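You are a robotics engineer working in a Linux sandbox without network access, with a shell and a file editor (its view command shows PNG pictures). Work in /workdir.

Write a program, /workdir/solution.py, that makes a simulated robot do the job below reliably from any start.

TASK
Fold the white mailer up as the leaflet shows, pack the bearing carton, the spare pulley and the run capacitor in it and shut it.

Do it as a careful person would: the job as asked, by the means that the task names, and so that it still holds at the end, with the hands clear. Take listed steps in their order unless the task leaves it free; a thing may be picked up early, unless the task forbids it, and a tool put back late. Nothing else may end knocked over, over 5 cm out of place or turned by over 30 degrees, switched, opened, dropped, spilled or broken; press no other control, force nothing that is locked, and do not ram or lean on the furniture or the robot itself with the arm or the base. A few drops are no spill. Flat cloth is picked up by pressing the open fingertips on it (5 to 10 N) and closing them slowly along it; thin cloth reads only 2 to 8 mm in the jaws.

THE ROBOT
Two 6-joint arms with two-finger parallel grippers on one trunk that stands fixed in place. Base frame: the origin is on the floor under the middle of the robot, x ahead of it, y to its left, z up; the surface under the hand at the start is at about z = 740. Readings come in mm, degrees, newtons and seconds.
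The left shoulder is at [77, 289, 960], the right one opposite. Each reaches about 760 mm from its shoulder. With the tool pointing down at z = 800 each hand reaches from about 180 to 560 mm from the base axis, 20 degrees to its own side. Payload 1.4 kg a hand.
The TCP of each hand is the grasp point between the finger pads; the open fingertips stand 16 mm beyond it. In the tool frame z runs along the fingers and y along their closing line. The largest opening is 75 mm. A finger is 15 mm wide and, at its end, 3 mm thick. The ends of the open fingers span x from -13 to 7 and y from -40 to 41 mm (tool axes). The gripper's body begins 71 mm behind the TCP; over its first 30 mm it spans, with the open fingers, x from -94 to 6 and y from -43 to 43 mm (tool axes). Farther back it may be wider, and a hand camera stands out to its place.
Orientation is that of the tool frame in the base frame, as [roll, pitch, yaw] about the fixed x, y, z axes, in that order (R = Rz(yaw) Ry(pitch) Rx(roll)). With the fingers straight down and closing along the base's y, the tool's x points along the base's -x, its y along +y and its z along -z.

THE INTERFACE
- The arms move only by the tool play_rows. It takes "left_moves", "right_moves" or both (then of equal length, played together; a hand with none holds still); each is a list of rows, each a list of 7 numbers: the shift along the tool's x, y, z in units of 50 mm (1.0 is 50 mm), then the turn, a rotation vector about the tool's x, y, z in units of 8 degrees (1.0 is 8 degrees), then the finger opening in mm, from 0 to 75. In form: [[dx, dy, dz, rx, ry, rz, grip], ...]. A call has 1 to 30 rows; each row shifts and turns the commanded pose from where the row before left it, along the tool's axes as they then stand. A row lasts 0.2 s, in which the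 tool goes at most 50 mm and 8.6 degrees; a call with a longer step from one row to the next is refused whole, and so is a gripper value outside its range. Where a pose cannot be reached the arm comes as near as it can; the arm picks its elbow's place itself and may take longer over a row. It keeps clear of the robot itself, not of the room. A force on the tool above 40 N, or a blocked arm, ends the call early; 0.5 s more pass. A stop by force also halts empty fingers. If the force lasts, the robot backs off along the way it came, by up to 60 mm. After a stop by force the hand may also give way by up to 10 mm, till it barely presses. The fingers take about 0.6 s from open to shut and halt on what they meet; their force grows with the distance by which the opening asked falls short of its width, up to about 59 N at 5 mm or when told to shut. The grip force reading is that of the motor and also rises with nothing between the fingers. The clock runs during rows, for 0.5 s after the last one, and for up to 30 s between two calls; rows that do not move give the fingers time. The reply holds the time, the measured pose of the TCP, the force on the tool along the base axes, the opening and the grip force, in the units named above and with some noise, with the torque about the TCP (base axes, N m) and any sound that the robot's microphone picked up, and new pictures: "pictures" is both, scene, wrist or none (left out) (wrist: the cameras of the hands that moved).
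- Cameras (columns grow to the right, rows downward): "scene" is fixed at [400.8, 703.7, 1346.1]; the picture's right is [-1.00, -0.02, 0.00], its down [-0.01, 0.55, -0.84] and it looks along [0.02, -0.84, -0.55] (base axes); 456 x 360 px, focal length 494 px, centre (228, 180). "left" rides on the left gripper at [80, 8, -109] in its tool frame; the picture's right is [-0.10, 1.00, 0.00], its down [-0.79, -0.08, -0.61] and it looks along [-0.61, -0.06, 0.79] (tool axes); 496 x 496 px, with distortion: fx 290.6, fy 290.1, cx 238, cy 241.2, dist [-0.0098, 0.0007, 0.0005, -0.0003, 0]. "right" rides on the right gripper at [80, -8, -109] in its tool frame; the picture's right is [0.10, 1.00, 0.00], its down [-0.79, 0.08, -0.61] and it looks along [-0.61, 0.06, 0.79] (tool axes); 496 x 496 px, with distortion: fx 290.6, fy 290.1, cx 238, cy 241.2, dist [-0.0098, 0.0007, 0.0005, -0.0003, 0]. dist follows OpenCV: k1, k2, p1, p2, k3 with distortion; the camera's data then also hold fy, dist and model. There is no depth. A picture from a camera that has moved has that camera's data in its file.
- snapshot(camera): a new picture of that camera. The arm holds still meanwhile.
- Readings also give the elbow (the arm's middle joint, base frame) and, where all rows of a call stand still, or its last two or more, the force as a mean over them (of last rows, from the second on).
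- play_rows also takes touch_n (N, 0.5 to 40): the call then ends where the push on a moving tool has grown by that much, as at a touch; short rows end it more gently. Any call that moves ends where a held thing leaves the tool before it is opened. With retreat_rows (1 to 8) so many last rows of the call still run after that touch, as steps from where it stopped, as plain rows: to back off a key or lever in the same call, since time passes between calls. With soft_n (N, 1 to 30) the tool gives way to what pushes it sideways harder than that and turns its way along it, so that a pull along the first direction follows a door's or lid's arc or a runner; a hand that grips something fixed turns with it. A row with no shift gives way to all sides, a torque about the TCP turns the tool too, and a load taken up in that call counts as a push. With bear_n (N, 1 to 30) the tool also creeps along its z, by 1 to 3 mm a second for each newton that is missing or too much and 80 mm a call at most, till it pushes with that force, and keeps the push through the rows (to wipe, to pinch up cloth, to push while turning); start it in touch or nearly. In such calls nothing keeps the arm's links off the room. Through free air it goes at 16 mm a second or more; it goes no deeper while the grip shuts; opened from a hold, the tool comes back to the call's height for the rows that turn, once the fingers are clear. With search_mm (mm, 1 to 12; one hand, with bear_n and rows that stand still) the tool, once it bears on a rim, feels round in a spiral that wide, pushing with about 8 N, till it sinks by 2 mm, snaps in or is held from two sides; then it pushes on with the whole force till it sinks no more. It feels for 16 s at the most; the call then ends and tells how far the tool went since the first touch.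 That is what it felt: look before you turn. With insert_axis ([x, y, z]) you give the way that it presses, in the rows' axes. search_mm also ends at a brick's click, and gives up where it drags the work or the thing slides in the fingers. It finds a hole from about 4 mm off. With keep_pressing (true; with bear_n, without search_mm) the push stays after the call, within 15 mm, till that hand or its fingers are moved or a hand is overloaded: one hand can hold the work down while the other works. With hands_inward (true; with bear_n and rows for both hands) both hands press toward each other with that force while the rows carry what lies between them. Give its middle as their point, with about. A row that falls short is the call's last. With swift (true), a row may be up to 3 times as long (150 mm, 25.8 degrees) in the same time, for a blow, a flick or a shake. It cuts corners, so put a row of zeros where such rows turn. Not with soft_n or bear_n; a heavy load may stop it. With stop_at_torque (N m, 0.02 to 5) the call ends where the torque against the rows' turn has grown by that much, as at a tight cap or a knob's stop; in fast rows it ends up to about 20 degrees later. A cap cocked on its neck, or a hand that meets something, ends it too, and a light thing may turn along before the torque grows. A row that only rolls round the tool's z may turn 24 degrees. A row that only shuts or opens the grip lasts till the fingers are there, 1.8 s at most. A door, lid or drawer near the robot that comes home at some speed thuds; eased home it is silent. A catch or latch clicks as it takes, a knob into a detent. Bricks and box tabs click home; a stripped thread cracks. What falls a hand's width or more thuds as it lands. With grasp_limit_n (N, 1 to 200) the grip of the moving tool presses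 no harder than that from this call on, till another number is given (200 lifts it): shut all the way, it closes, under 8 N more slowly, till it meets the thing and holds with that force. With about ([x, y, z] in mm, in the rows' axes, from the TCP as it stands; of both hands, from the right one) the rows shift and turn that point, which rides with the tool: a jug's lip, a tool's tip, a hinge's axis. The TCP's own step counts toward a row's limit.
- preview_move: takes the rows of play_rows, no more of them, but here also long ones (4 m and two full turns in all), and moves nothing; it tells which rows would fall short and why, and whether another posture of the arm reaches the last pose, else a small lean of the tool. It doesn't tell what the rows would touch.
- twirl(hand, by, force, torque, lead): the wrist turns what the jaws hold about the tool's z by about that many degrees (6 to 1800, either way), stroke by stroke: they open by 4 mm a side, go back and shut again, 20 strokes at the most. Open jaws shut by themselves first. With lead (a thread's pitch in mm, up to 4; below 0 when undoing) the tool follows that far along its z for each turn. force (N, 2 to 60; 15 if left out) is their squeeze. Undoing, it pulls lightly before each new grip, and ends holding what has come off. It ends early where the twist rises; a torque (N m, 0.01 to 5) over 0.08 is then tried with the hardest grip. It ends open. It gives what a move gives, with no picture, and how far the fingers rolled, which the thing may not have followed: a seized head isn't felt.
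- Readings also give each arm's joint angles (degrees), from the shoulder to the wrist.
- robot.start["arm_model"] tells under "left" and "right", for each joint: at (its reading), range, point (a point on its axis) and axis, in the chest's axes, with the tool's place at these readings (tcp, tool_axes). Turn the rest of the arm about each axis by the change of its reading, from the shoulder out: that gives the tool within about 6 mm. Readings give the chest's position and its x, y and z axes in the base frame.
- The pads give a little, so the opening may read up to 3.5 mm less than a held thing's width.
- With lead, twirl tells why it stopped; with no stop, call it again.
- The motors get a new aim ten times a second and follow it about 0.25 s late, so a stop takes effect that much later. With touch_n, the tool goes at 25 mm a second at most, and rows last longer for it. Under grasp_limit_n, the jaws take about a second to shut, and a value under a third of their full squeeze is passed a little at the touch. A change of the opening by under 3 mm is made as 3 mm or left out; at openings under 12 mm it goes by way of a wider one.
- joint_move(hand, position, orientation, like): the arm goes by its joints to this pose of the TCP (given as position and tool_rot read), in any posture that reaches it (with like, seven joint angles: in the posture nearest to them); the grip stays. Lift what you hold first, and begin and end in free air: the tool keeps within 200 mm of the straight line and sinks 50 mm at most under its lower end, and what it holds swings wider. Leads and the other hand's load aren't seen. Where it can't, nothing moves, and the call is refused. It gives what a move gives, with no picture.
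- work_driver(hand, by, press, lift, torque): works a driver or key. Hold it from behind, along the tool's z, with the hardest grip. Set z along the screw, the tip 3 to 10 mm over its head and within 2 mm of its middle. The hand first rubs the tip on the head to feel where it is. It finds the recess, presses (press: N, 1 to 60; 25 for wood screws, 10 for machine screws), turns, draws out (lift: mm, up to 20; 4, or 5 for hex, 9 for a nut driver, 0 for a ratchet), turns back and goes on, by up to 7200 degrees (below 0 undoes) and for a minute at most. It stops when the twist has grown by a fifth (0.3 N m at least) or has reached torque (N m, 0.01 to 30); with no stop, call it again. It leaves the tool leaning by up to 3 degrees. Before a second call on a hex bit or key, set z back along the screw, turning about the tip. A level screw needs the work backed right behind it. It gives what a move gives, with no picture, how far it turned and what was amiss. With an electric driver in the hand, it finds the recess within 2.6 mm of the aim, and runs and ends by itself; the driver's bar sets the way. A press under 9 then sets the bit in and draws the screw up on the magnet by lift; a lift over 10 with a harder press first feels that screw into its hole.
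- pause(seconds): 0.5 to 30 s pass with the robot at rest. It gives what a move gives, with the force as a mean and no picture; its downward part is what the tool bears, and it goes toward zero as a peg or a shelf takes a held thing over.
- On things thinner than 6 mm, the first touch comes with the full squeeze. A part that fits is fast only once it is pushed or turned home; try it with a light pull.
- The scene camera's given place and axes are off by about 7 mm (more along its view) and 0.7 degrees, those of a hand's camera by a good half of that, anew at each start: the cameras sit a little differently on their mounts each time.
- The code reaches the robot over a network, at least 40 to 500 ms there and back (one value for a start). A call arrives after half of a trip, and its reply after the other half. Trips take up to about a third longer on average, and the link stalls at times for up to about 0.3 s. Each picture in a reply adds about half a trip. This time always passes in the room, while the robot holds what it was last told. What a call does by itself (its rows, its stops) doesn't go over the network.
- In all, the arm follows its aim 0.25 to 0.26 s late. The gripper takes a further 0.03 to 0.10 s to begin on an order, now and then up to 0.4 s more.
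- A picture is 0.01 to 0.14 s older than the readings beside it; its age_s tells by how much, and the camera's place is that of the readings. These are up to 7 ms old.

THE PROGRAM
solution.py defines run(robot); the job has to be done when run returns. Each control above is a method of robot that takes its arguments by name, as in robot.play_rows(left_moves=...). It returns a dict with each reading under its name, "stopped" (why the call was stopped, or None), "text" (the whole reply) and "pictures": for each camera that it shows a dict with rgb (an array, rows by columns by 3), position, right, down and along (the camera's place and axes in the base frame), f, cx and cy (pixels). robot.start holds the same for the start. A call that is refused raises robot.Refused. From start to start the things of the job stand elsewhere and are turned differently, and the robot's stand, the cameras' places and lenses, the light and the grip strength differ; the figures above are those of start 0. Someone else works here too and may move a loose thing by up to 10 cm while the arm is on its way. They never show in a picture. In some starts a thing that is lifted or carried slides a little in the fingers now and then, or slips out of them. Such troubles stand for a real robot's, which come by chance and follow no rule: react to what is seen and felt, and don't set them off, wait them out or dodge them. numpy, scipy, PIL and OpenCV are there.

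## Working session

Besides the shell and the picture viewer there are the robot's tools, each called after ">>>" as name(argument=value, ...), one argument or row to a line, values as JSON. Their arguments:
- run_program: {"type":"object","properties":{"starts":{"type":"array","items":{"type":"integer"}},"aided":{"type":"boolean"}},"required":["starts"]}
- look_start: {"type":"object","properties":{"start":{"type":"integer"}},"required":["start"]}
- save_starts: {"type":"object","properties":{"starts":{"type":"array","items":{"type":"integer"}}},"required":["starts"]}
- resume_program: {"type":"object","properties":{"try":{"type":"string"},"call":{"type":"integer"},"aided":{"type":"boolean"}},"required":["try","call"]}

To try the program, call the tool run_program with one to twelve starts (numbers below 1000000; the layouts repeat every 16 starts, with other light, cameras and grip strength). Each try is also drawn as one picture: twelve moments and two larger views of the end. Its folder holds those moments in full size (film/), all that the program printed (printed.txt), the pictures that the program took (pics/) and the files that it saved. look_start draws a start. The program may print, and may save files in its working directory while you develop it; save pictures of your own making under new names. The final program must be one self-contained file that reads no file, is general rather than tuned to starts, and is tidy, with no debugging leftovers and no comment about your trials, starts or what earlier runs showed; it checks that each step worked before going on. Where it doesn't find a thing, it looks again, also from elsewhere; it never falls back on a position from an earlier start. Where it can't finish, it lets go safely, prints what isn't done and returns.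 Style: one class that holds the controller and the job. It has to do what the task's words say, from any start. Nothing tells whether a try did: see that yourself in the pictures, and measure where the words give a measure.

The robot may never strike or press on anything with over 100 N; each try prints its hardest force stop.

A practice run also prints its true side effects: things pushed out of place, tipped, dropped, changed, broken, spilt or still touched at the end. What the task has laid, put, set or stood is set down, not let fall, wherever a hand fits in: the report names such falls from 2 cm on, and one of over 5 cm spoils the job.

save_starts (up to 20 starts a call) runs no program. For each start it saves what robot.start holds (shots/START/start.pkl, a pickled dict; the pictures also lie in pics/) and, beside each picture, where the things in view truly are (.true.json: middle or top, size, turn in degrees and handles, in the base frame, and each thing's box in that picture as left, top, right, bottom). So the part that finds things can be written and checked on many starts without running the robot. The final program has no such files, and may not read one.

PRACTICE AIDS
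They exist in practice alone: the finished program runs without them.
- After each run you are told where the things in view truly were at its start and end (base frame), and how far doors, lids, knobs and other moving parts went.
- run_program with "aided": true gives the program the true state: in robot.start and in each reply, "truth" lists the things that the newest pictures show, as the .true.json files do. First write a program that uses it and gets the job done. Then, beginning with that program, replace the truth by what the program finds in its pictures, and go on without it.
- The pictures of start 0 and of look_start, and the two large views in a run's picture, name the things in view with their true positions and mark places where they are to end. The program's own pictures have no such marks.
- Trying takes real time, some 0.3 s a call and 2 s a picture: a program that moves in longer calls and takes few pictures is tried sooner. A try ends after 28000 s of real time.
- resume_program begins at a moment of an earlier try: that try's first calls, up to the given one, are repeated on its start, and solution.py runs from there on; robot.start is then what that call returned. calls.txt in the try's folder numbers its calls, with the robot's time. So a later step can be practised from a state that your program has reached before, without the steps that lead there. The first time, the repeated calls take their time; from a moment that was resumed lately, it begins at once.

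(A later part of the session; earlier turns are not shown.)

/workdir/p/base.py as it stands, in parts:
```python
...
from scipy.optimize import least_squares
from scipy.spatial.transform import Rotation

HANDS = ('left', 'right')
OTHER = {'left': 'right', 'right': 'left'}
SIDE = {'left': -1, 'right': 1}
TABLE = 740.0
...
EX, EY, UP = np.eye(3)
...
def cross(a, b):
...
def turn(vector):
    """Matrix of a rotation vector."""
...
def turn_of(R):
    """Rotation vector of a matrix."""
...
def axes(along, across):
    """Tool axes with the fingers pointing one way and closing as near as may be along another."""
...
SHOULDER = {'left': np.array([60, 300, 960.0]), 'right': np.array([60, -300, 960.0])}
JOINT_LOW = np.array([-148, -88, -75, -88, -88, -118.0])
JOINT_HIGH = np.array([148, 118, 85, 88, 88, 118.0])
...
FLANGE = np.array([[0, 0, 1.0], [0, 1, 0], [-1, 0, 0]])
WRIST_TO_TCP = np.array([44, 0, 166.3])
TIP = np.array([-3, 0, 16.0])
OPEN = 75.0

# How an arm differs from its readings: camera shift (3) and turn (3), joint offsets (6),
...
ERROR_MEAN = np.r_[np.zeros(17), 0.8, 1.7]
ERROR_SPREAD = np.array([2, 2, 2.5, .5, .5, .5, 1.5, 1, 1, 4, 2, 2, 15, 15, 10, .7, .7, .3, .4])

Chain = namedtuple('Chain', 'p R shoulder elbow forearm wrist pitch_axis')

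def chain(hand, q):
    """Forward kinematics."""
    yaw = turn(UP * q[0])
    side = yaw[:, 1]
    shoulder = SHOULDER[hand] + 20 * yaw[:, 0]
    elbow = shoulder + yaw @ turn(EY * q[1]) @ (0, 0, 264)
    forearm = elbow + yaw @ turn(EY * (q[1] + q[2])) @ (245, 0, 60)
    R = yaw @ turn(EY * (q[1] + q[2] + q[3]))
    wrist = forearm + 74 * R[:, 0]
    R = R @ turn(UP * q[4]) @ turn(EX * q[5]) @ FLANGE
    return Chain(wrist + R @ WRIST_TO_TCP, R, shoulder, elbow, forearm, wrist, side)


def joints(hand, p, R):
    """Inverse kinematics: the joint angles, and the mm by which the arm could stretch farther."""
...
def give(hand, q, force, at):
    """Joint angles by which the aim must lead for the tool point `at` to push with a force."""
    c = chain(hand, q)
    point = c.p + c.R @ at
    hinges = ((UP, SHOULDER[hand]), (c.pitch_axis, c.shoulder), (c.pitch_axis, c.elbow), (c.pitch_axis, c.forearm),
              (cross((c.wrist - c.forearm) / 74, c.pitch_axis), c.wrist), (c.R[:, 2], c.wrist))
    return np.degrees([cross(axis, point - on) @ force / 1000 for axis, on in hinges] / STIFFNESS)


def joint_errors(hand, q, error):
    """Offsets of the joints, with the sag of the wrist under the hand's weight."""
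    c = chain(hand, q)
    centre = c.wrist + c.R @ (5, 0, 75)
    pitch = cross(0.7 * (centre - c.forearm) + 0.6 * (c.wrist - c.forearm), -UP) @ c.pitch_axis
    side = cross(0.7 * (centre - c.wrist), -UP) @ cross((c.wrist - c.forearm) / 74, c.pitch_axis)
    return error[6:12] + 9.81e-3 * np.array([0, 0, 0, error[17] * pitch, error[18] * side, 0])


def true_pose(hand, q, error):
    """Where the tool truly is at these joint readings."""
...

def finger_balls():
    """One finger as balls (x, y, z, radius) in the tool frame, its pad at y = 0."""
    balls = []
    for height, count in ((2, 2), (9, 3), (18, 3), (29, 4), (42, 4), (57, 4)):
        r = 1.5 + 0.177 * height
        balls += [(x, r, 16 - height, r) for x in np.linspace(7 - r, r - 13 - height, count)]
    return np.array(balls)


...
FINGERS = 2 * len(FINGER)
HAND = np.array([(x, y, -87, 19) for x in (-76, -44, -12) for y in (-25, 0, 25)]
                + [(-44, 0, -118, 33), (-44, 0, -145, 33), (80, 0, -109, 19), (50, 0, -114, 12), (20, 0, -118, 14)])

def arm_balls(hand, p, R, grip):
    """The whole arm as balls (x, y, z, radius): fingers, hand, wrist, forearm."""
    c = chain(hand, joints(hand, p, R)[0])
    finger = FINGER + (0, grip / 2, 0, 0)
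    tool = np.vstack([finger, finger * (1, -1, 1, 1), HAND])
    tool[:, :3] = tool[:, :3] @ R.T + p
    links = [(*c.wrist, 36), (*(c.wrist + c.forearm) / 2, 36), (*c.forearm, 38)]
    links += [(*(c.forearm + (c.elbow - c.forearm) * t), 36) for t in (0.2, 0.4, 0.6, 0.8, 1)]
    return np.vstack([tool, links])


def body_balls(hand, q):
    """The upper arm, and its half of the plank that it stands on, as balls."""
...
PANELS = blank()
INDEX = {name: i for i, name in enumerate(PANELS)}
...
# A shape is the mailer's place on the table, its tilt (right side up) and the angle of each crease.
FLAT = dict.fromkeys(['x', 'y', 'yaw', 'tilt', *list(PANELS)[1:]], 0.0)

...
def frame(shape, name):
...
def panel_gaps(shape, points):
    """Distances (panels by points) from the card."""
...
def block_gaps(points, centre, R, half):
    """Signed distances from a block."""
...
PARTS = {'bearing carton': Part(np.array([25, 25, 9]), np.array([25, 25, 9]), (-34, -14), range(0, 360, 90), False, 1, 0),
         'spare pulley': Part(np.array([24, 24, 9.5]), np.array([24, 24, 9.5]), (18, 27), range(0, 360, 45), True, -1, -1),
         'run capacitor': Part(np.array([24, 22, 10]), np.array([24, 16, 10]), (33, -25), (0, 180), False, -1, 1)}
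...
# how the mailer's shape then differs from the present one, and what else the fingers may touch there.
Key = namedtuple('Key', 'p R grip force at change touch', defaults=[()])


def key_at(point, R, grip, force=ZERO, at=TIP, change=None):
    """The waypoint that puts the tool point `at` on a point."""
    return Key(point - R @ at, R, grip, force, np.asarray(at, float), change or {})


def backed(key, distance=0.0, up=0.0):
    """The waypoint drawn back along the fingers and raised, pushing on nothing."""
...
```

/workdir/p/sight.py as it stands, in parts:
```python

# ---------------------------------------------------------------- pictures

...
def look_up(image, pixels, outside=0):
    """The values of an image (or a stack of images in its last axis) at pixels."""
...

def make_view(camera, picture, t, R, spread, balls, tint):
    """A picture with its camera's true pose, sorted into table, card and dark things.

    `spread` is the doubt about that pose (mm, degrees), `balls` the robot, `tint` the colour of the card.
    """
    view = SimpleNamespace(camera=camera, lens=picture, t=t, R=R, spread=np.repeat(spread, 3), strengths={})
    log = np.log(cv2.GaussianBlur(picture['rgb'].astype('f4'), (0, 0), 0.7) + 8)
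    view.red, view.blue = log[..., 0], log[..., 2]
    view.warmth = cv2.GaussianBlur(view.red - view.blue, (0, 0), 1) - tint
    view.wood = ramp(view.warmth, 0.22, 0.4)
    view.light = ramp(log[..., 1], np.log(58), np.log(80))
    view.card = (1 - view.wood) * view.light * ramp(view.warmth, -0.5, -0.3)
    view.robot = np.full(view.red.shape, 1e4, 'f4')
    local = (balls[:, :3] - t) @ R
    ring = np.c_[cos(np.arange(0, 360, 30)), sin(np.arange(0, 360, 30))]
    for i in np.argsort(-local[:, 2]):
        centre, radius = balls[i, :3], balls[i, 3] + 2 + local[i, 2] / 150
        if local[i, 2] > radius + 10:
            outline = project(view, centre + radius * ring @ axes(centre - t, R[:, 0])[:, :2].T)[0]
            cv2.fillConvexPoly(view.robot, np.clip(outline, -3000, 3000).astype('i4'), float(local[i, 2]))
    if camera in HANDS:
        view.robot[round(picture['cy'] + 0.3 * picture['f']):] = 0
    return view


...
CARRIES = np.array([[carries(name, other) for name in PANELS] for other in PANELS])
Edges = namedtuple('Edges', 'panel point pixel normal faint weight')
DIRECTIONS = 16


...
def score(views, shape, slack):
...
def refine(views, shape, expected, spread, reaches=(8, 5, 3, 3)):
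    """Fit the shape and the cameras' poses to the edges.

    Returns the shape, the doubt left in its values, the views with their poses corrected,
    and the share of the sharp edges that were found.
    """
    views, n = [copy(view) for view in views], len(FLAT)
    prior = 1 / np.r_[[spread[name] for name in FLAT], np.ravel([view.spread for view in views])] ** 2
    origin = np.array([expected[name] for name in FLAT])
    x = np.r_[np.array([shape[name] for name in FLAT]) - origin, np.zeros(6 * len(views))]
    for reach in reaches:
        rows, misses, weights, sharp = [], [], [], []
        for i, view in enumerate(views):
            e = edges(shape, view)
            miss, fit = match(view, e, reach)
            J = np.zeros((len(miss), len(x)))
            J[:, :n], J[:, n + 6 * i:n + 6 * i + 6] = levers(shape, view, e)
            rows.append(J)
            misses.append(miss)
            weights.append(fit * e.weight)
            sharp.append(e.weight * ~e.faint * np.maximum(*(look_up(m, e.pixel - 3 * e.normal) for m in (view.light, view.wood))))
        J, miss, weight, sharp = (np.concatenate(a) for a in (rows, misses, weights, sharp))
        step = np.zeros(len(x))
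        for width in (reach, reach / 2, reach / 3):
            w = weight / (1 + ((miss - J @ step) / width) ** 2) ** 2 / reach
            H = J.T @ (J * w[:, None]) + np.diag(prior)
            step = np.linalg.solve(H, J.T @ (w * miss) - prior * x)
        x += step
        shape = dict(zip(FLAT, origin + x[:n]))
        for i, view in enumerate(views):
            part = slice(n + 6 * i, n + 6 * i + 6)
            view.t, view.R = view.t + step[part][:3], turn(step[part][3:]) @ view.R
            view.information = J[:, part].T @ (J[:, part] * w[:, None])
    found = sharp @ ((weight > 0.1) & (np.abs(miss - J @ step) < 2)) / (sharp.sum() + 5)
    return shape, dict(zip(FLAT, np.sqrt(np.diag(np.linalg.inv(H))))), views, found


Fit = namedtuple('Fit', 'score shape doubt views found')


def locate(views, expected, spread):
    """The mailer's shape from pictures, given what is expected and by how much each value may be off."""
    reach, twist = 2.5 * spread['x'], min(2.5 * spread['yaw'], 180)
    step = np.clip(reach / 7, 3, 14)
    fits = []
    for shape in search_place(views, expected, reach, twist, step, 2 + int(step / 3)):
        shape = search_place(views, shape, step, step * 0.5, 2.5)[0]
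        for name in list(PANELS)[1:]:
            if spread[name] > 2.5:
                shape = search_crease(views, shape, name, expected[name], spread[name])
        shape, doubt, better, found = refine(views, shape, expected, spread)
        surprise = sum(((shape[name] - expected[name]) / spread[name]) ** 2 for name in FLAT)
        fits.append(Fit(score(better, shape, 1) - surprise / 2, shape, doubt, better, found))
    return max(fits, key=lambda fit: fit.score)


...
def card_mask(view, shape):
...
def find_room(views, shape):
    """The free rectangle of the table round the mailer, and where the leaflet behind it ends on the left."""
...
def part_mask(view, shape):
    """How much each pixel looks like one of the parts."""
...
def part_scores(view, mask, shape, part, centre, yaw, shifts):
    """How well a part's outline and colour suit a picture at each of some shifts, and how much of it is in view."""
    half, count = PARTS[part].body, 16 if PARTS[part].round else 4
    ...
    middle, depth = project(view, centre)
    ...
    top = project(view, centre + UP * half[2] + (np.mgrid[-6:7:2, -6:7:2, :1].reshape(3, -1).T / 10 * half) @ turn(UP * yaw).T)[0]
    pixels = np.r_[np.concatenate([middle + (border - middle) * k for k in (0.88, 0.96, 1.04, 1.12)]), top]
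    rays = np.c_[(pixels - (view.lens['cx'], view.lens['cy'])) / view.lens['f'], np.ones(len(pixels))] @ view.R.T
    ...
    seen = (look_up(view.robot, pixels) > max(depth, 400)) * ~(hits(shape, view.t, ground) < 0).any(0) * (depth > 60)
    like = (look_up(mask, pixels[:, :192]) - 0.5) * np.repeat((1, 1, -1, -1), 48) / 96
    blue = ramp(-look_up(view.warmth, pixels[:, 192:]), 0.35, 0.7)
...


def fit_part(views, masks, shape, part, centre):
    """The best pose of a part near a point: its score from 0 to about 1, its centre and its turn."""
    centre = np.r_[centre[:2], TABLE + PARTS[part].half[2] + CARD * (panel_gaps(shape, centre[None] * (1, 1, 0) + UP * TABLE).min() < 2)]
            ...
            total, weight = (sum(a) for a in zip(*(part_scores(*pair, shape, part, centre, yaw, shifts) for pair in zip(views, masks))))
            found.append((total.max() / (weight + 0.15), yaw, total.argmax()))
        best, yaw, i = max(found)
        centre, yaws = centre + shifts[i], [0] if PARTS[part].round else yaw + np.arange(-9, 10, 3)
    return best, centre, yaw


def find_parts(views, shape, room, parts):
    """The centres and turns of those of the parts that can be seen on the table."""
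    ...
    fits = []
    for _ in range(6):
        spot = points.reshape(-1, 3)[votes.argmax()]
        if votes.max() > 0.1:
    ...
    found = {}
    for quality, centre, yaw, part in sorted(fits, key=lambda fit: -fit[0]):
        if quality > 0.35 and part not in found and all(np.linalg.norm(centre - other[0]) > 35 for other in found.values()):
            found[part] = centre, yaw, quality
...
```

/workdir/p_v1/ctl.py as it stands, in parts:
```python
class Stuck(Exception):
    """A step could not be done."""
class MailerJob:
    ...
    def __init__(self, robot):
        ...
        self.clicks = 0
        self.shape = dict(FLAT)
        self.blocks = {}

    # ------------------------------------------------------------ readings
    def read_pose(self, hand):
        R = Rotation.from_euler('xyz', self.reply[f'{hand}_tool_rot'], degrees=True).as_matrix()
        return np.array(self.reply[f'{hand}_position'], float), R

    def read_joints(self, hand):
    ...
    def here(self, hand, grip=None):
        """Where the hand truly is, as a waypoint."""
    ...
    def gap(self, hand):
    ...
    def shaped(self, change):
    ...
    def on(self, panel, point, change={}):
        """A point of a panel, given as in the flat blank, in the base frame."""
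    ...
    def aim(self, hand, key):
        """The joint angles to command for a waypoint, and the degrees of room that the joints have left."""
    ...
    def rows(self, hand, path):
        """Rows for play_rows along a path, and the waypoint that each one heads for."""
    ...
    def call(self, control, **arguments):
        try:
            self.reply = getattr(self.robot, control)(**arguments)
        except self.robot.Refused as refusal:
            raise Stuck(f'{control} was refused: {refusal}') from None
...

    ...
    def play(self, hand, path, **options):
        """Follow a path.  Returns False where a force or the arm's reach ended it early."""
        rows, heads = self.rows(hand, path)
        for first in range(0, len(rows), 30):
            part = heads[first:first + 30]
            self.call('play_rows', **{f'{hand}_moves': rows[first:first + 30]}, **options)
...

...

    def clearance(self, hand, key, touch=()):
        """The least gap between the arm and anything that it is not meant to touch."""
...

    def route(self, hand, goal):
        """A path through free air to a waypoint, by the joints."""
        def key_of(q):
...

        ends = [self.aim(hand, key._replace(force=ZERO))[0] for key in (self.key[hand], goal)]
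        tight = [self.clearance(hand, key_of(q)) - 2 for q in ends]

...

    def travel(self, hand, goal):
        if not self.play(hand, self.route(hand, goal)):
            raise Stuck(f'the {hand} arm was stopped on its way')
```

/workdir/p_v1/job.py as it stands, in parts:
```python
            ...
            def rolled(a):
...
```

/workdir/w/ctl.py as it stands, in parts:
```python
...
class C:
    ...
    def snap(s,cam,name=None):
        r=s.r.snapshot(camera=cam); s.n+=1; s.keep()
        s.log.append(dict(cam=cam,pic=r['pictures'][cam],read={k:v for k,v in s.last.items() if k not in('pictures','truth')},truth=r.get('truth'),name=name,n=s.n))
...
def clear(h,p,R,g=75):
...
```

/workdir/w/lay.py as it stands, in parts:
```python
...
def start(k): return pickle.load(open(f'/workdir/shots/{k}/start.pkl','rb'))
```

```bash
cd /workdir; cp -r p p_v2; python3 - <<'E'
import re
s=open('/workdir/p/base.py').read()
s=s.replace("Chain = namedtuple('Chain', 'p R shoulder elbow forearm wrist pitch_axis')","Chain = namedtuple('Chain', 'p R shoulder elbow forearm wrist pitch_axis wrist_axis')")
s=s.replace("""    R = R @ turn(UP * q[4]) @ turn(EX * q[5]) @ FLANGE
    return Chain(wrist + R @ WRIST_TO_TCP, R, shoulder, elbow, forearm, wrist, side)""","""    tool = R @ turn(UP * q[4]) @ turn(EX * q[5]) @ FLANGE
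    return Chain(wrist + tool @ WRIST_TO_TCP, tool, shoulder, elbow, forearm, wrist, side, R[:, 2])""")
s=s.replace("(cross((c.wrist - c.forearm) / 74, c.pitch_axis), c.wrist)","(c.wrist_axis, c.wrist)").replace("@ cross((c.wrist - c.forearm) / 74, c.pitch_axis)","@ c.wrist_axis")
s=s.replace("(*(c.wrist + c.forearm) / 2, 36), (*c.forearm, 38)]","(*c.wrist + 62 * c.wrist_axis, 34), (*(c.wrist + c.forearm) / 2, 36), (*c.forearm, 38)]")
s=s.replace("OPEN = 75.0\n","CAMERA = np.array([80, 0, -109.0])\nOPEN = 75.0\n")
s=s.replace("(80, 0, -109, 19)","(*CAMERA, 19)")
s=s.replace('''def finger_balls():''','''def camera_pose(hand, q, error, mount):
    """Where a hand's camera truly is; `mount` is its given place and axes in the tool frame."""
    p, R = true_pose(hand, q, error)
    return p + R @ (mount[0] + error[:3]), R @ mount[1] @ turn(error[3:6])


def finger_balls():''')
s=s.replace('''def key_at(point''','''# A move with free values: `make(flip, *values)` gives its waypoints, each range is (lowest, liked best, highest),
# and `touch` names what the fingers may touch.
Move = namedtuple('Move', 'hand make ranges touch flips', defaults=[(), (1, -1)])


def key_at(point''').replace("defaults=[()])\n\n\n# A move","defaults=[()])\n\n# A move")
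open('/workdir/p/base.py','w').write(s)

s=open('/workdir/p/sight.py').read()
s=s.replace('''def make_view(''','''def camera_axes(picture):
    U, _, V = np.linalg.svd(np.c_[picture['right'], picture['down'], picture['along']])
    return U @ V


def make_view(''')
s=s.replace("Edges = namedtuple('Edges', 'panel point pixel normal faint weight')\n","Edges = namedtuple('Edges', 'panel point pixel normal faint weight')\nFit = namedtuple('Fit', 'score shape doubt views found lost')\n")
s=s.replace("\n\nFit = namedtuple('Fit', 'score shape doubt views found')\n","")
s=s.replace('''    Returns the shape, the doubt left in its values, the views with their poses corrected,
    and the share of the sharp edges that were found.
''','''    The fit holds the doubt left in the shape's values, the views with their poses corrected,
    the share of the sharp edges that were found, and the panels whose edges were not.
''')
s=s.replace("rows, misses, weights, sharp = [], [], [], []","parts = []")
s=s.replace('''            rows.append(J)
            misses.append(miss)
            weights.append(fit * e.weight)
            sharp.append(e.weight * ~e.faint * np.maximum(*(look_up(m, e.pixel - 3 * e.normal) for m in (view.light, view.wood))))
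        J, miss, weight, sharp = (np.concatenate(a) for a in (rows, misses, weights, sharp))
''','''            lit = look_up(np.maximum(view.light, view.wood), e.pixel - 3 * e.normal)
            parts.append((J, miss, fit * e.weight, e.weight * ~e.faint * lit, e.panel))
        J, miss, weight, sharp, panel = (np.concatenate(a) for a in zip(*parts))
''')
s=s.replace('''    found = sharp @ ((weight > 0.1) & (np.abs(miss - J @ step) < 2)) / (sharp.sum() + 5)
    return shape, dict(zip(FLAT, np.sqrt(np.diag(np.linalg.inv(H))))), views, found
''','''    found = sharp * (weight > 0.1 * sharp) * (np.abs(miss - J @ step) < 2)
    lost = [name for name, i in INDEX.items() if i and found @ (panel == i) < 0.6 * (sharp @ (panel == i)) - 3]
    return Fit(score(views, shape, 1) - np.sum(prior * x * x) / 2, shape, dict(zip(FLAT, np.sqrt(np.diag(np.linalg.inv(H))))),
               views, found.sum() / (sharp.sum() + 5), lost)
''')
s=s.replace('''        shape, doubt, better, found = refine(views, shape, expected, spread)
        surprise = sum(((shape[name] - expected[name]) / spread[name]) ** 2 for name in FLAT)
        fits.append(Fit(score(better, shape, 1) - surprise / 2, shape, doubt, better, found))
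    return max(fits, key=lambda fit: fit.score)
''','''        fits.append(refine(views, shape, expected, spread))
    return max(fits, key=lambda fit: fit.score)


def recognise(views, expected, spread, fixed):
    """As `locate`, but ready for surprises: the mailer may have been moved, or a crease that is not fixed bent."""
    fit = locate(views, expected, spread)
    if fit.found < 0.6:
        wide = locate(views, expected, {**spread, 'x': 48, 'y': 48, 'yaw': 13})
        fit = wide if wide.score > fit.score + 5 else fit
    lost = {name: 25 for name in fit.lost if name not in fixed}
    if lost:
        bent = locate(views, {**expected, **{name: fit.shape[name] for name in PLACE}}, {**spread, **lost})
        fit = bent if bent.score > fit.score + 3 else fit
    return fit


def sighting(fit):
    """From the fit to one picture: the camera's pose as seen from the mailer, and the weights for its errors."""
    view, (R, t) = fit.views[0], frame(fit.shape, 'floor')
    doubt = np.linalg.inv(3 * view.information + 1e-6 * np.eye(6)) + np.diag([.5, .5, .5, .1, .1, .1]) ** 2
    return view.camera, view.q, (view.t - t) @ R, R.T @ view.R, np.linalg.cholesky(np.linalg.inv(doubt)).T


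def calibrate(sightings, mounts, scene, shape):
    """The errors of both arms, the scene camera's pose and the flat mailer's place that explain the sightings best.

    Also returns how badly each sighting is explained.
    """
    mean = np.r_[ERROR_MEAN, ERROR_MEAN, np.zeros(6), [shape[name] for name in PLACE]]
    spread = np.r_[ERROR_SPREAD, ERROR_SPREAD, 8, 8, 8, .7, .7, .7, 50, 50, 10]

    def unpack(x):
        left, right, shift, twist, place = np.split(mean + spread * x, [19, 38, 41, 44])
        return {'left': left, 'right': right}, (scene[0] + shift, turn(twist) @ scene[1]), {**shape, **dict(zip(PLACE, place))}

    def misses(x):
        errors, fixed, flat = unpack(x)
        floor, centre = frame(flat, 'floor')
        found = [x]
        for camera, q, t, R, weights in sightings:
            true_t, true_R = fixed if camera == 'scene' else camera_pose(camera, q, errors[camera], mounts[camera])
            found.append(weights @ np.r_[true_t - centre - floor @ t, turn_of(true_R @ (floor @ R).T)])
        return np.concatenate(found)

    x = least_squares(misses, 0 * mean, max_nfev=3).x
    result = least_squares(misses, x, loss='soft_l1', f_scale=2, max_nfev=10)
    return *unpack(result.x), np.linalg.norm(result.fun[len(x):].reshape(-1, 6), axis=1)
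''')
s=s.replace("def make_view(camera, picture, t, R, spread, balls, tint):","def make_view(camera, picture, q, t, R, spread, balls, tint):").replace("lens=picture, t=t","lens=picture, q=q, t=t")
s=s.replace("np.repeat((1, 1, -1, -1), 48) / 96","np.repeat((.7, .7, -.7, -.7, -.6, -.6), 48) / 96").replace("(0.88, 0.96, 1.04, 1.12)","(0.86, 0.95, 1.05, 1.14, 1.25, 1.4)").replace(":192]",":288]").replace("192:]","288:]")
s=s.replace("found.append((total.max() / (weight + 0.15), yaw, total.argmax()))","found.append((total.max() / (weight + 0.05), yaw, total.argmax()))").replace("    return best, centre, yaw\n","    return best, weight, centre, yaw\n")
s=s.replace('''"""The best pose of a part near a point: its score from 0 to about 1, its centre and its turn."""''','''"""The best pose of a part near a point: its score from 0 to about 1, how well it is in view, its centre and its turn."""''')
s=s.replace("for quality, centre, yaw, part in","for quality, weight, centre, yaw, part in").replace("if quality > 0.35 and part","if quality > 0.6 and weight > 0.2 and part").replace("for _ in range(6):\n        spot","for _ in range(8):\n        spot")
open('/workdir/p/sight.py','w').write(s)
s=open('/workdir/p/base.py').read()
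s=s.replace("FLAT = dict.fromkeys(['x', 'y', 'yaw', 'tilt', *list(PANELS)[1:]], 0.0)","PLACE, CREASES = ('x', 'y', 'yaw'), tuple(PANELS)[1:]\nFLAT = dict.fromkeys([*PLACE, 'tilt', *CREASES], 0.0)")
open('/workdir/p/base.py','w').write(s)
s=open('/workdir/p/sight.py').read().replace("list(PANELS)[1:]","CREASES"); open('/workdir/p/sight.py','w').write(s)

s=open('/workdir/p/ctl.py').read()
s=s.replace('''        self.shape = dict(FLAT)
        self.blocks = {}
''','''        self.mount = {}
        for hand in HANDS:
            (p, R), picture = self.read_pose(hand), robot.start['pictures'][hand]
            self.mount[hand] = (picture['position'] - p) @ R, R.T @ camera_axes(picture)
        self.scene = robot.start['pictures']['scene']['position'], camera_axes(robot.start['pictures']['scene'])
        self.tint = dict.fromkeys([*HANDS, 'scene'], 0.03)
        self.shape, self.doubt = dict(FLAT), dict.fromkeys(FLAT, 0.0)
        self.room, self.blocks = None, {}
        self.watching, self.seen_from = dict.fromkeys(HANDS), dict.fromkeys(HANDS)
        self.latched, self.packed = [], []
''')
s=s.replace("            self.reply = getattr(self.robot, control)(**arguments)\n","            self.reply = {**self.reply, **getattr(self.robot, control)(**arguments)}\n")
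s=s.replace('''        rows, heads = self.rows(hand, path)
        for first''','''        rows, heads = self.rows(hand, path)
        self.watching[hand] = None
        for first''')
a=s.index("    def clearance("); b=s.index("    def route(")
s=s[:a]+'''    def arm(self, hand):
        return arm_balls(hand, self.key[hand].p, self.key[hand].R, self.key[hand].grip)

    def clearance(self, hand, key, other, touch=()):
        """The least gap between the arm and anything that it is not meant to touch; `other` is the other arm."""
        balls = arm_balls(hand, key.p, key.R, key.grip)
        if self.squeezing[hand] and key.grip > 30:
            balls = np.vstack([balls, (*key.p + 10 * key.R[:, 2], 34)])
        points, radii = balls[:, :3], balls[:, 3]
        card = panel_gaps(self.shaped(key.change), points) - radii
        table = points[:, 2] - radii - TABLE
        touch = (*touch, *key.touch)
        for name in touch:
            if name == 'table' or name in INDEX:
                (table if name == 'table' else card[INDEX[name]])[:FINGERS] = 99
        gaps = [card.min(), table.min(), (block_gaps(points, *PLANK) - radii).min() - 8]
        gaps += [(block_gaps(points, *block) - radii).min() for name, block in self.blocks.items() if name not in touch]
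        return min(*gaps, (cdist(points, other[:, :3]) - radii[:, None] - other[:, 3]).min(initial=999) - 25)

    def plan(self, move, tries=90, alone=False):
        """The best free values of a move: their cost, the room that they leave, and the values themselves."""
        hand, (low, liked, high) = move.hand, np.array(move.ranges, float).T
        other = self.arm(OTHER[hand])[:0 if alone else None]

        def judge(flip, values):
            keys = move.make(flip, *values)
            rooms = np.array([self.aim(hand, key)[1] for key in keys])
            gaps = np.array([self.clearance(hand, key, other, move.touch) for key in keys])
            cost = np.sum(np.maximum(7 - rooms, 0) ** 2) + np.sum(np.maximum(12 - gaps, 0) ** 2) / 4
            cost += 8 * np.sum(np.maximum(2 - rooms, 0) ** 2 + np.maximum(2 - gaps, 0) ** 2)
            cost += 30 * np.sum(((values - liked) / (high - low + 1e-9)) ** 2)
            return cost, min(rooms.min(), gaps.min() + 4), (flip, *values)

        found = [judge(flip, liked) for flip in move.flips]
        if min(found)[0] > 1:
            found += [judge(flip, self.random.uniform(low, high)) for flip in move.flips for _ in range(tries // 5)]
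            best = min(found)
            for spread in np.geomspace(0.3, 0.02, tries):
                flip, *values = best[2]
                step = self.random.normal(0, spread, len(low)) * (high - low) * (self.random.random(len(low)) < 0.7)
                best = min(best, judge(flip, np.clip(values + step, low, high)))
            found.append(best)
        return min(found)

    def choose(self, move):
        """The best values of a move; raises Stuck where none leave room."""
        best = self.plan(move)
        if best[1] < 0:
            best = min(best, self.plan(move, 300))
        if best[1] < 0:
            raise Stuck(f'the {move.hand} hand has no room')
        return best[2]

    def easier(self, build):
        """The move of the hand that can do it more easily; the other hand goes out of its way."""
        move = min(map(build, HANDS), key=lambda move: self.plan(move, 30, alone=True)[0])
        self.watch(OTHER[move.hand])
        return move

'''+s[b:]
s=s.replace('''        ends = [self.aim(hand, key._replace''','''        other = self.arm(OTHER[hand])
        ends = [self.aim(hand, key._replace''').replace("self.clearance(hand, key_of(q))","self.clearance(hand, key_of(q), other)")
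a=s.index("    def travel(")
s=s[:a]+'''    def travel(self, hand, goal):
        for _ in range(3):
            if self.play(hand, self.route(hand, goal)):
                return
            self.move(hand, [backed(self.key[hand], 15, 15)])
        raise Stuck(f'the {hand} arm is stopped on its way')
'''
open('/workdir/p/ctl.py','w').write(s)
s=open('/workdir/p/base.py').read()
s=s.replace("from scipy.spatial.transform","from scipy.spatial.distance import cdist\nfrom scipy.spatial.transform").replace("JOINT_LOW =","PLANK = np.array([60, 0, 875]), np.eye(3), np.array([120, 410, 22])\nJOINT_LOW =",1)
open('/workdir/p/base.py','w').write(s)
E
cat > p/look.py <<'E'

    # ------------------------------------------------------------ looking

    def view(self, camera, spread, picture=None):
        """A new picture (or the given one) from a camera whose pose is known to within a spread."""
        if picture is None:
            self.call('snapshot', camera=camera)
            picture = self.reply['pictures'][camera]
        q, pose = None, self.scene
        if camera in HANDS:
            tool = camera_axes(picture) @ self.mount[camera][1].T
            q = joints(camera, picture['position'] - tool @ self.mount[camera][0], tool)[0]
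            pose = camera_pose(camera, q, self.error[camera], self.mount[camera])
        balls = [arm_balls(hand, *self.here(hand)[:2], self.gap(hand)) for hand in HANDS]
        balls += [body_balls(hand, self.read_joints(hand)) for hand in HANDS]
        return make_view(camera, picture, q, *pose, spread, np.vstack(balls), self.tint[camera])

    def go_look(self, hand, target, pitch, side, roll=0, distance=330, heading=None):
        """Point the hand's camera at a target, about as given: leaning ahead and to the left, and rolled."""
        if heading is None:
            heading = np.degrees(np.arctan2(*(target - SHOULDER[hand])[1::-1]))

        def make(flip, pitch, side, roll, distance):
            aimed = turn(UP * heading) @ turn(-EY * pitch) @ turn(EX * side) @ axes(-UP, EY)
            key = key_at(target - aimed[:, 2] * distance, aimed @ turn(UP * roll) @ turn(EY * 20), OPEN, at=CAMERA)
            return [key, backed(key, -25, -10)]

        ranges = [(pitch - 30, pitch, pitch + 40), (side - 25, side, side + 25), (roll - 60, roll, roll + 60),
                  (distance - 50, distance, distance + 120)]
        self.travel(hand, make(*self.choose(Move(hand, make, ranges, flips=(1,))))[0])

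    def middle(self):
        return self.on('floor', (0, 25, 0))

    def watch(self, hand):
        """Take the hand out of the way, to its own side, and keep its camera on the mailer."""
        if self.watching[hand] is None or np.linalg.norm(self.watching[hand] - self.middle()) > 50:
            self.go_look(hand, self.middle() + UP * 30, 15, SIDE[hand] * 45, SIDE[hand] * 0, 500, 0)
            self.watching[hand] = self.middle()

    def expect(self, change, spread):
        """Note what a move should have done to the mailer, and how far that may be off."""
        self.shape.update(change)
        self.doubt.update({name: max(spread * (0.35 if name == 'yaw' else 1), self.doubt[name]) for name in change})
        self.seen_from = dict.fromkeys(HANDS)

    def observe(self, hand, *needed):
        """Look at the mailer, if need be from several sides, until its place and the named creases are known."""
        other = 'scene' if self.squeezing[OTHER[hand]] else OTHER[hand]
        views = [self.view(hand, (0.6, 0.15)), self.view(other, (2.5, 0.4))]
        fixed = [f'{side} {part}' for side in self.latched for part in SIDE_PARTS]
        least = {**{name: 1 if name in fixed or abs(self.shape[name]) < 3 else 2.4 for name in CREASES}, 'x': 7, 'y': 7, 'yaw': 2.5}
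        spread = {name: max(self.doubt[name], least.get(name, 0.01)) for name in FLAT}
        for attempt, (pitch, side) in enumerate([(30, 0), (20, 35 * SIDE[hand]), (20, -30 * SIDE[hand]), (0, 0)]):
            fit = recognise(views, self.shape, spread, fixed)
            known = all(fit.doubt[name] < {'yaw': 0.8}.get(name, 3.2) and name not in fit.lost for name in (*PLACE, *needed))
            if fit.found > 0.42 and (known or attempt == 3):
                self.shape, self.doubt = {**fit.shape, 'tilt': 0.0}, fit.doubt
                self.seen_from[hand] = self.key[hand]
                self.follow_parts(fit.views)
                return fit.views
            if attempt < 3:
                self.go_look(hand, self.middle() + UP * 30, pitch, side)
                views = [self.view(hand, (0.6, 0.15)), *views[:3]]
        raise Stuck('the mailer is not recognised')

    def approach(self, move, *needed):
        """Go to the first waypoint of a move and make sure of the mailer from there; returns the move's values."""
        hand = move.hand
        for _ in range(3):
            values = self.choose(move)
            first, second = move.make(*values)[:2]
            self.travel(hand, first)
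            seen = self.seen_from[hand]
            if seen is None or np.linalg.norm(seen.p - first.p) > 60 or any(self.doubt[name] > 3.2 for name in needed):
                self.observe(hand, *needed)
            keys = move.make(*values)
            if np.linalg.norm(keys[1].p - second.p) < 12:
                if np.linalg.norm(keys[0].p - self.key[hand].p) > 3:
                    self.travel(hand, keys[0])
                return values
        raise Stuck('the mailer does not keep still')

    def note_part(self, part, centre, yaw, *_):
        self.blocks[part] = centre, turn(UP * yaw), PARTS[part].half

    def follow_parts(self, views):
        """Bring the places of the parts up to date; one that is missing where it lay is looked for, else forgotten."""
        masks, missing = [part_mask(view, self.shape) for view in views], []
        for part in PARTS:
            if part in self.blocks:
                quality, weight, centre, yaw = fit_part(views, masks, self.shape, part, self.blocks[part][0])
                if quality > 0.6 and weight > 0.3:
                    self.note_part(part, centre, yaw)
                elif quality < 0.45 and weight > 0.5:
                    del self.blocks[part]
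            if part not in self.blocks and part not in self.packed:
                missing.append(part)
        if missing:
            for part, pose in find_parts(views, self.shape, self.room, missing).items():
                self.note_part(part, *pose)

    def find_blank(self):
        """Find the flat mailer anywhere in reach."""
        views = [self.view(camera, (8, 3), picture) for camera, picture in self.robot.start['pictures'].items()]
        anywhere = {**FLAT, 'x': 370, 'y': -100, 'yaw': -90}, {**dict.fromkeys(FLAT, 0.01), 'x': 130, 'y': 150, 'yaw': 100}
        for hand, y in (('right', -200), ('left', 150), ('right', 0), (None, 0)):
            fit = max((locate([view], *anywhere) for view in views), key=lambda fit: fit.score)
            if fit.found > 0.65 and fit.score > 35:
                self.shape = fit.shape
                return
            if hand:
                self.go_look(hand, np.array([400, y, TABLE]), 20, 0, 0, 420)
                views = [self.view(hand, (8, 3)), self.view('scene', (8, 3))]
        raise Stuck('the mailer is nowhere to be seen')

    def sight(self, camera, fits):
        """Add a picture of the flat mailer to the fits, if it shows enough of it."""
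        view = self.view(camera, (7, 0.7) if camera == 'scene' else (8, 3))
        for spread in (16, 50):
            fit = locate([view], self.shape, {**dict.fromkeys(FLAT, 0.01), 'x': spread, 'y': spread, 'yaw': spread / 4})
            if fit.found > 0.6 and fit.score > 15:
                self.tint[camera] += np.median(view.warmth[(card_mask(fit.views[0], fit.shape) > 0) & (view.card > 0.5)]) / 2
                view.strengths.clear()
                fits.append(fit)
                self.shape = fit.shape if spread > 16 else self.shape
                return

    def survey(self):
        """Look at the flat mailer from many postures: that tells the arms' errors, and shows the table and the parts."""
        self.find_blank()
        for _ in range(3):
            fits = []
            for hand in HANDS[::-1]:
                for pitch, side, roll in SURVEY:
                    if not fits:
                        self.watch(OTHER[hand])
                    try:
                        self.go_look(hand, self.middle(), pitch, side, roll, 280)
                    except Stuck:
                        continue
                    self.sight(hand, fits)
                    if len(fits) == 1:
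                        self.note_room(fits)
                self.watch(hand)
            for camera in (*HANDS, 'scene'):
                self.sight(camera, fits)
            errors, scene, shape, misses = calibrate([sighting(fit) for fit in fits], self.mount, self.scene, self.shape)
            cameras = [fit.views[0].camera for fit in fits]
            if min(map(cameras.count, HANDS)) > 4 and np.sort(misses)[-2] < 5:
                break
        else:
            raise Stuck('the arms cannot be calibrated')
        self.error, self.scene, self.shape = errors, scene, shape
        self.key = {hand: self.here(hand) for hand in HANDS}
        self.follow_parts(self.note_room(fits))

    def note_room(self, fits):
        """Find the free part of the table; what lies behind it and to its right counts as walls.  Returns the views."""
        views, (floor, centre) = [copy(fit.views[0]) for fit in fits], frame(self.shape, 'floor')
        for view, fit in zip(views, fits):
            t, R = sighting(fit)[2:4]
            view.t, view.R = floor @ t + centre, floor @ R
        room = self.room = find_room(views, self.shape)
        for name, low, high in (('leaflet', (room.board - 10, room.back + 10, 0), (room.right, room.back + 200, 300)),
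                                ('beside', (room.right + 5, room.front + 130, -300), (room.right + 600, room.back + 200, 280))):
            self.blocks[name] = room.origin + room.R @ np.add(low, high) / 2, room.R, np.subtract(high, low) / 2
        return views
E
```

```text
(no output)
```

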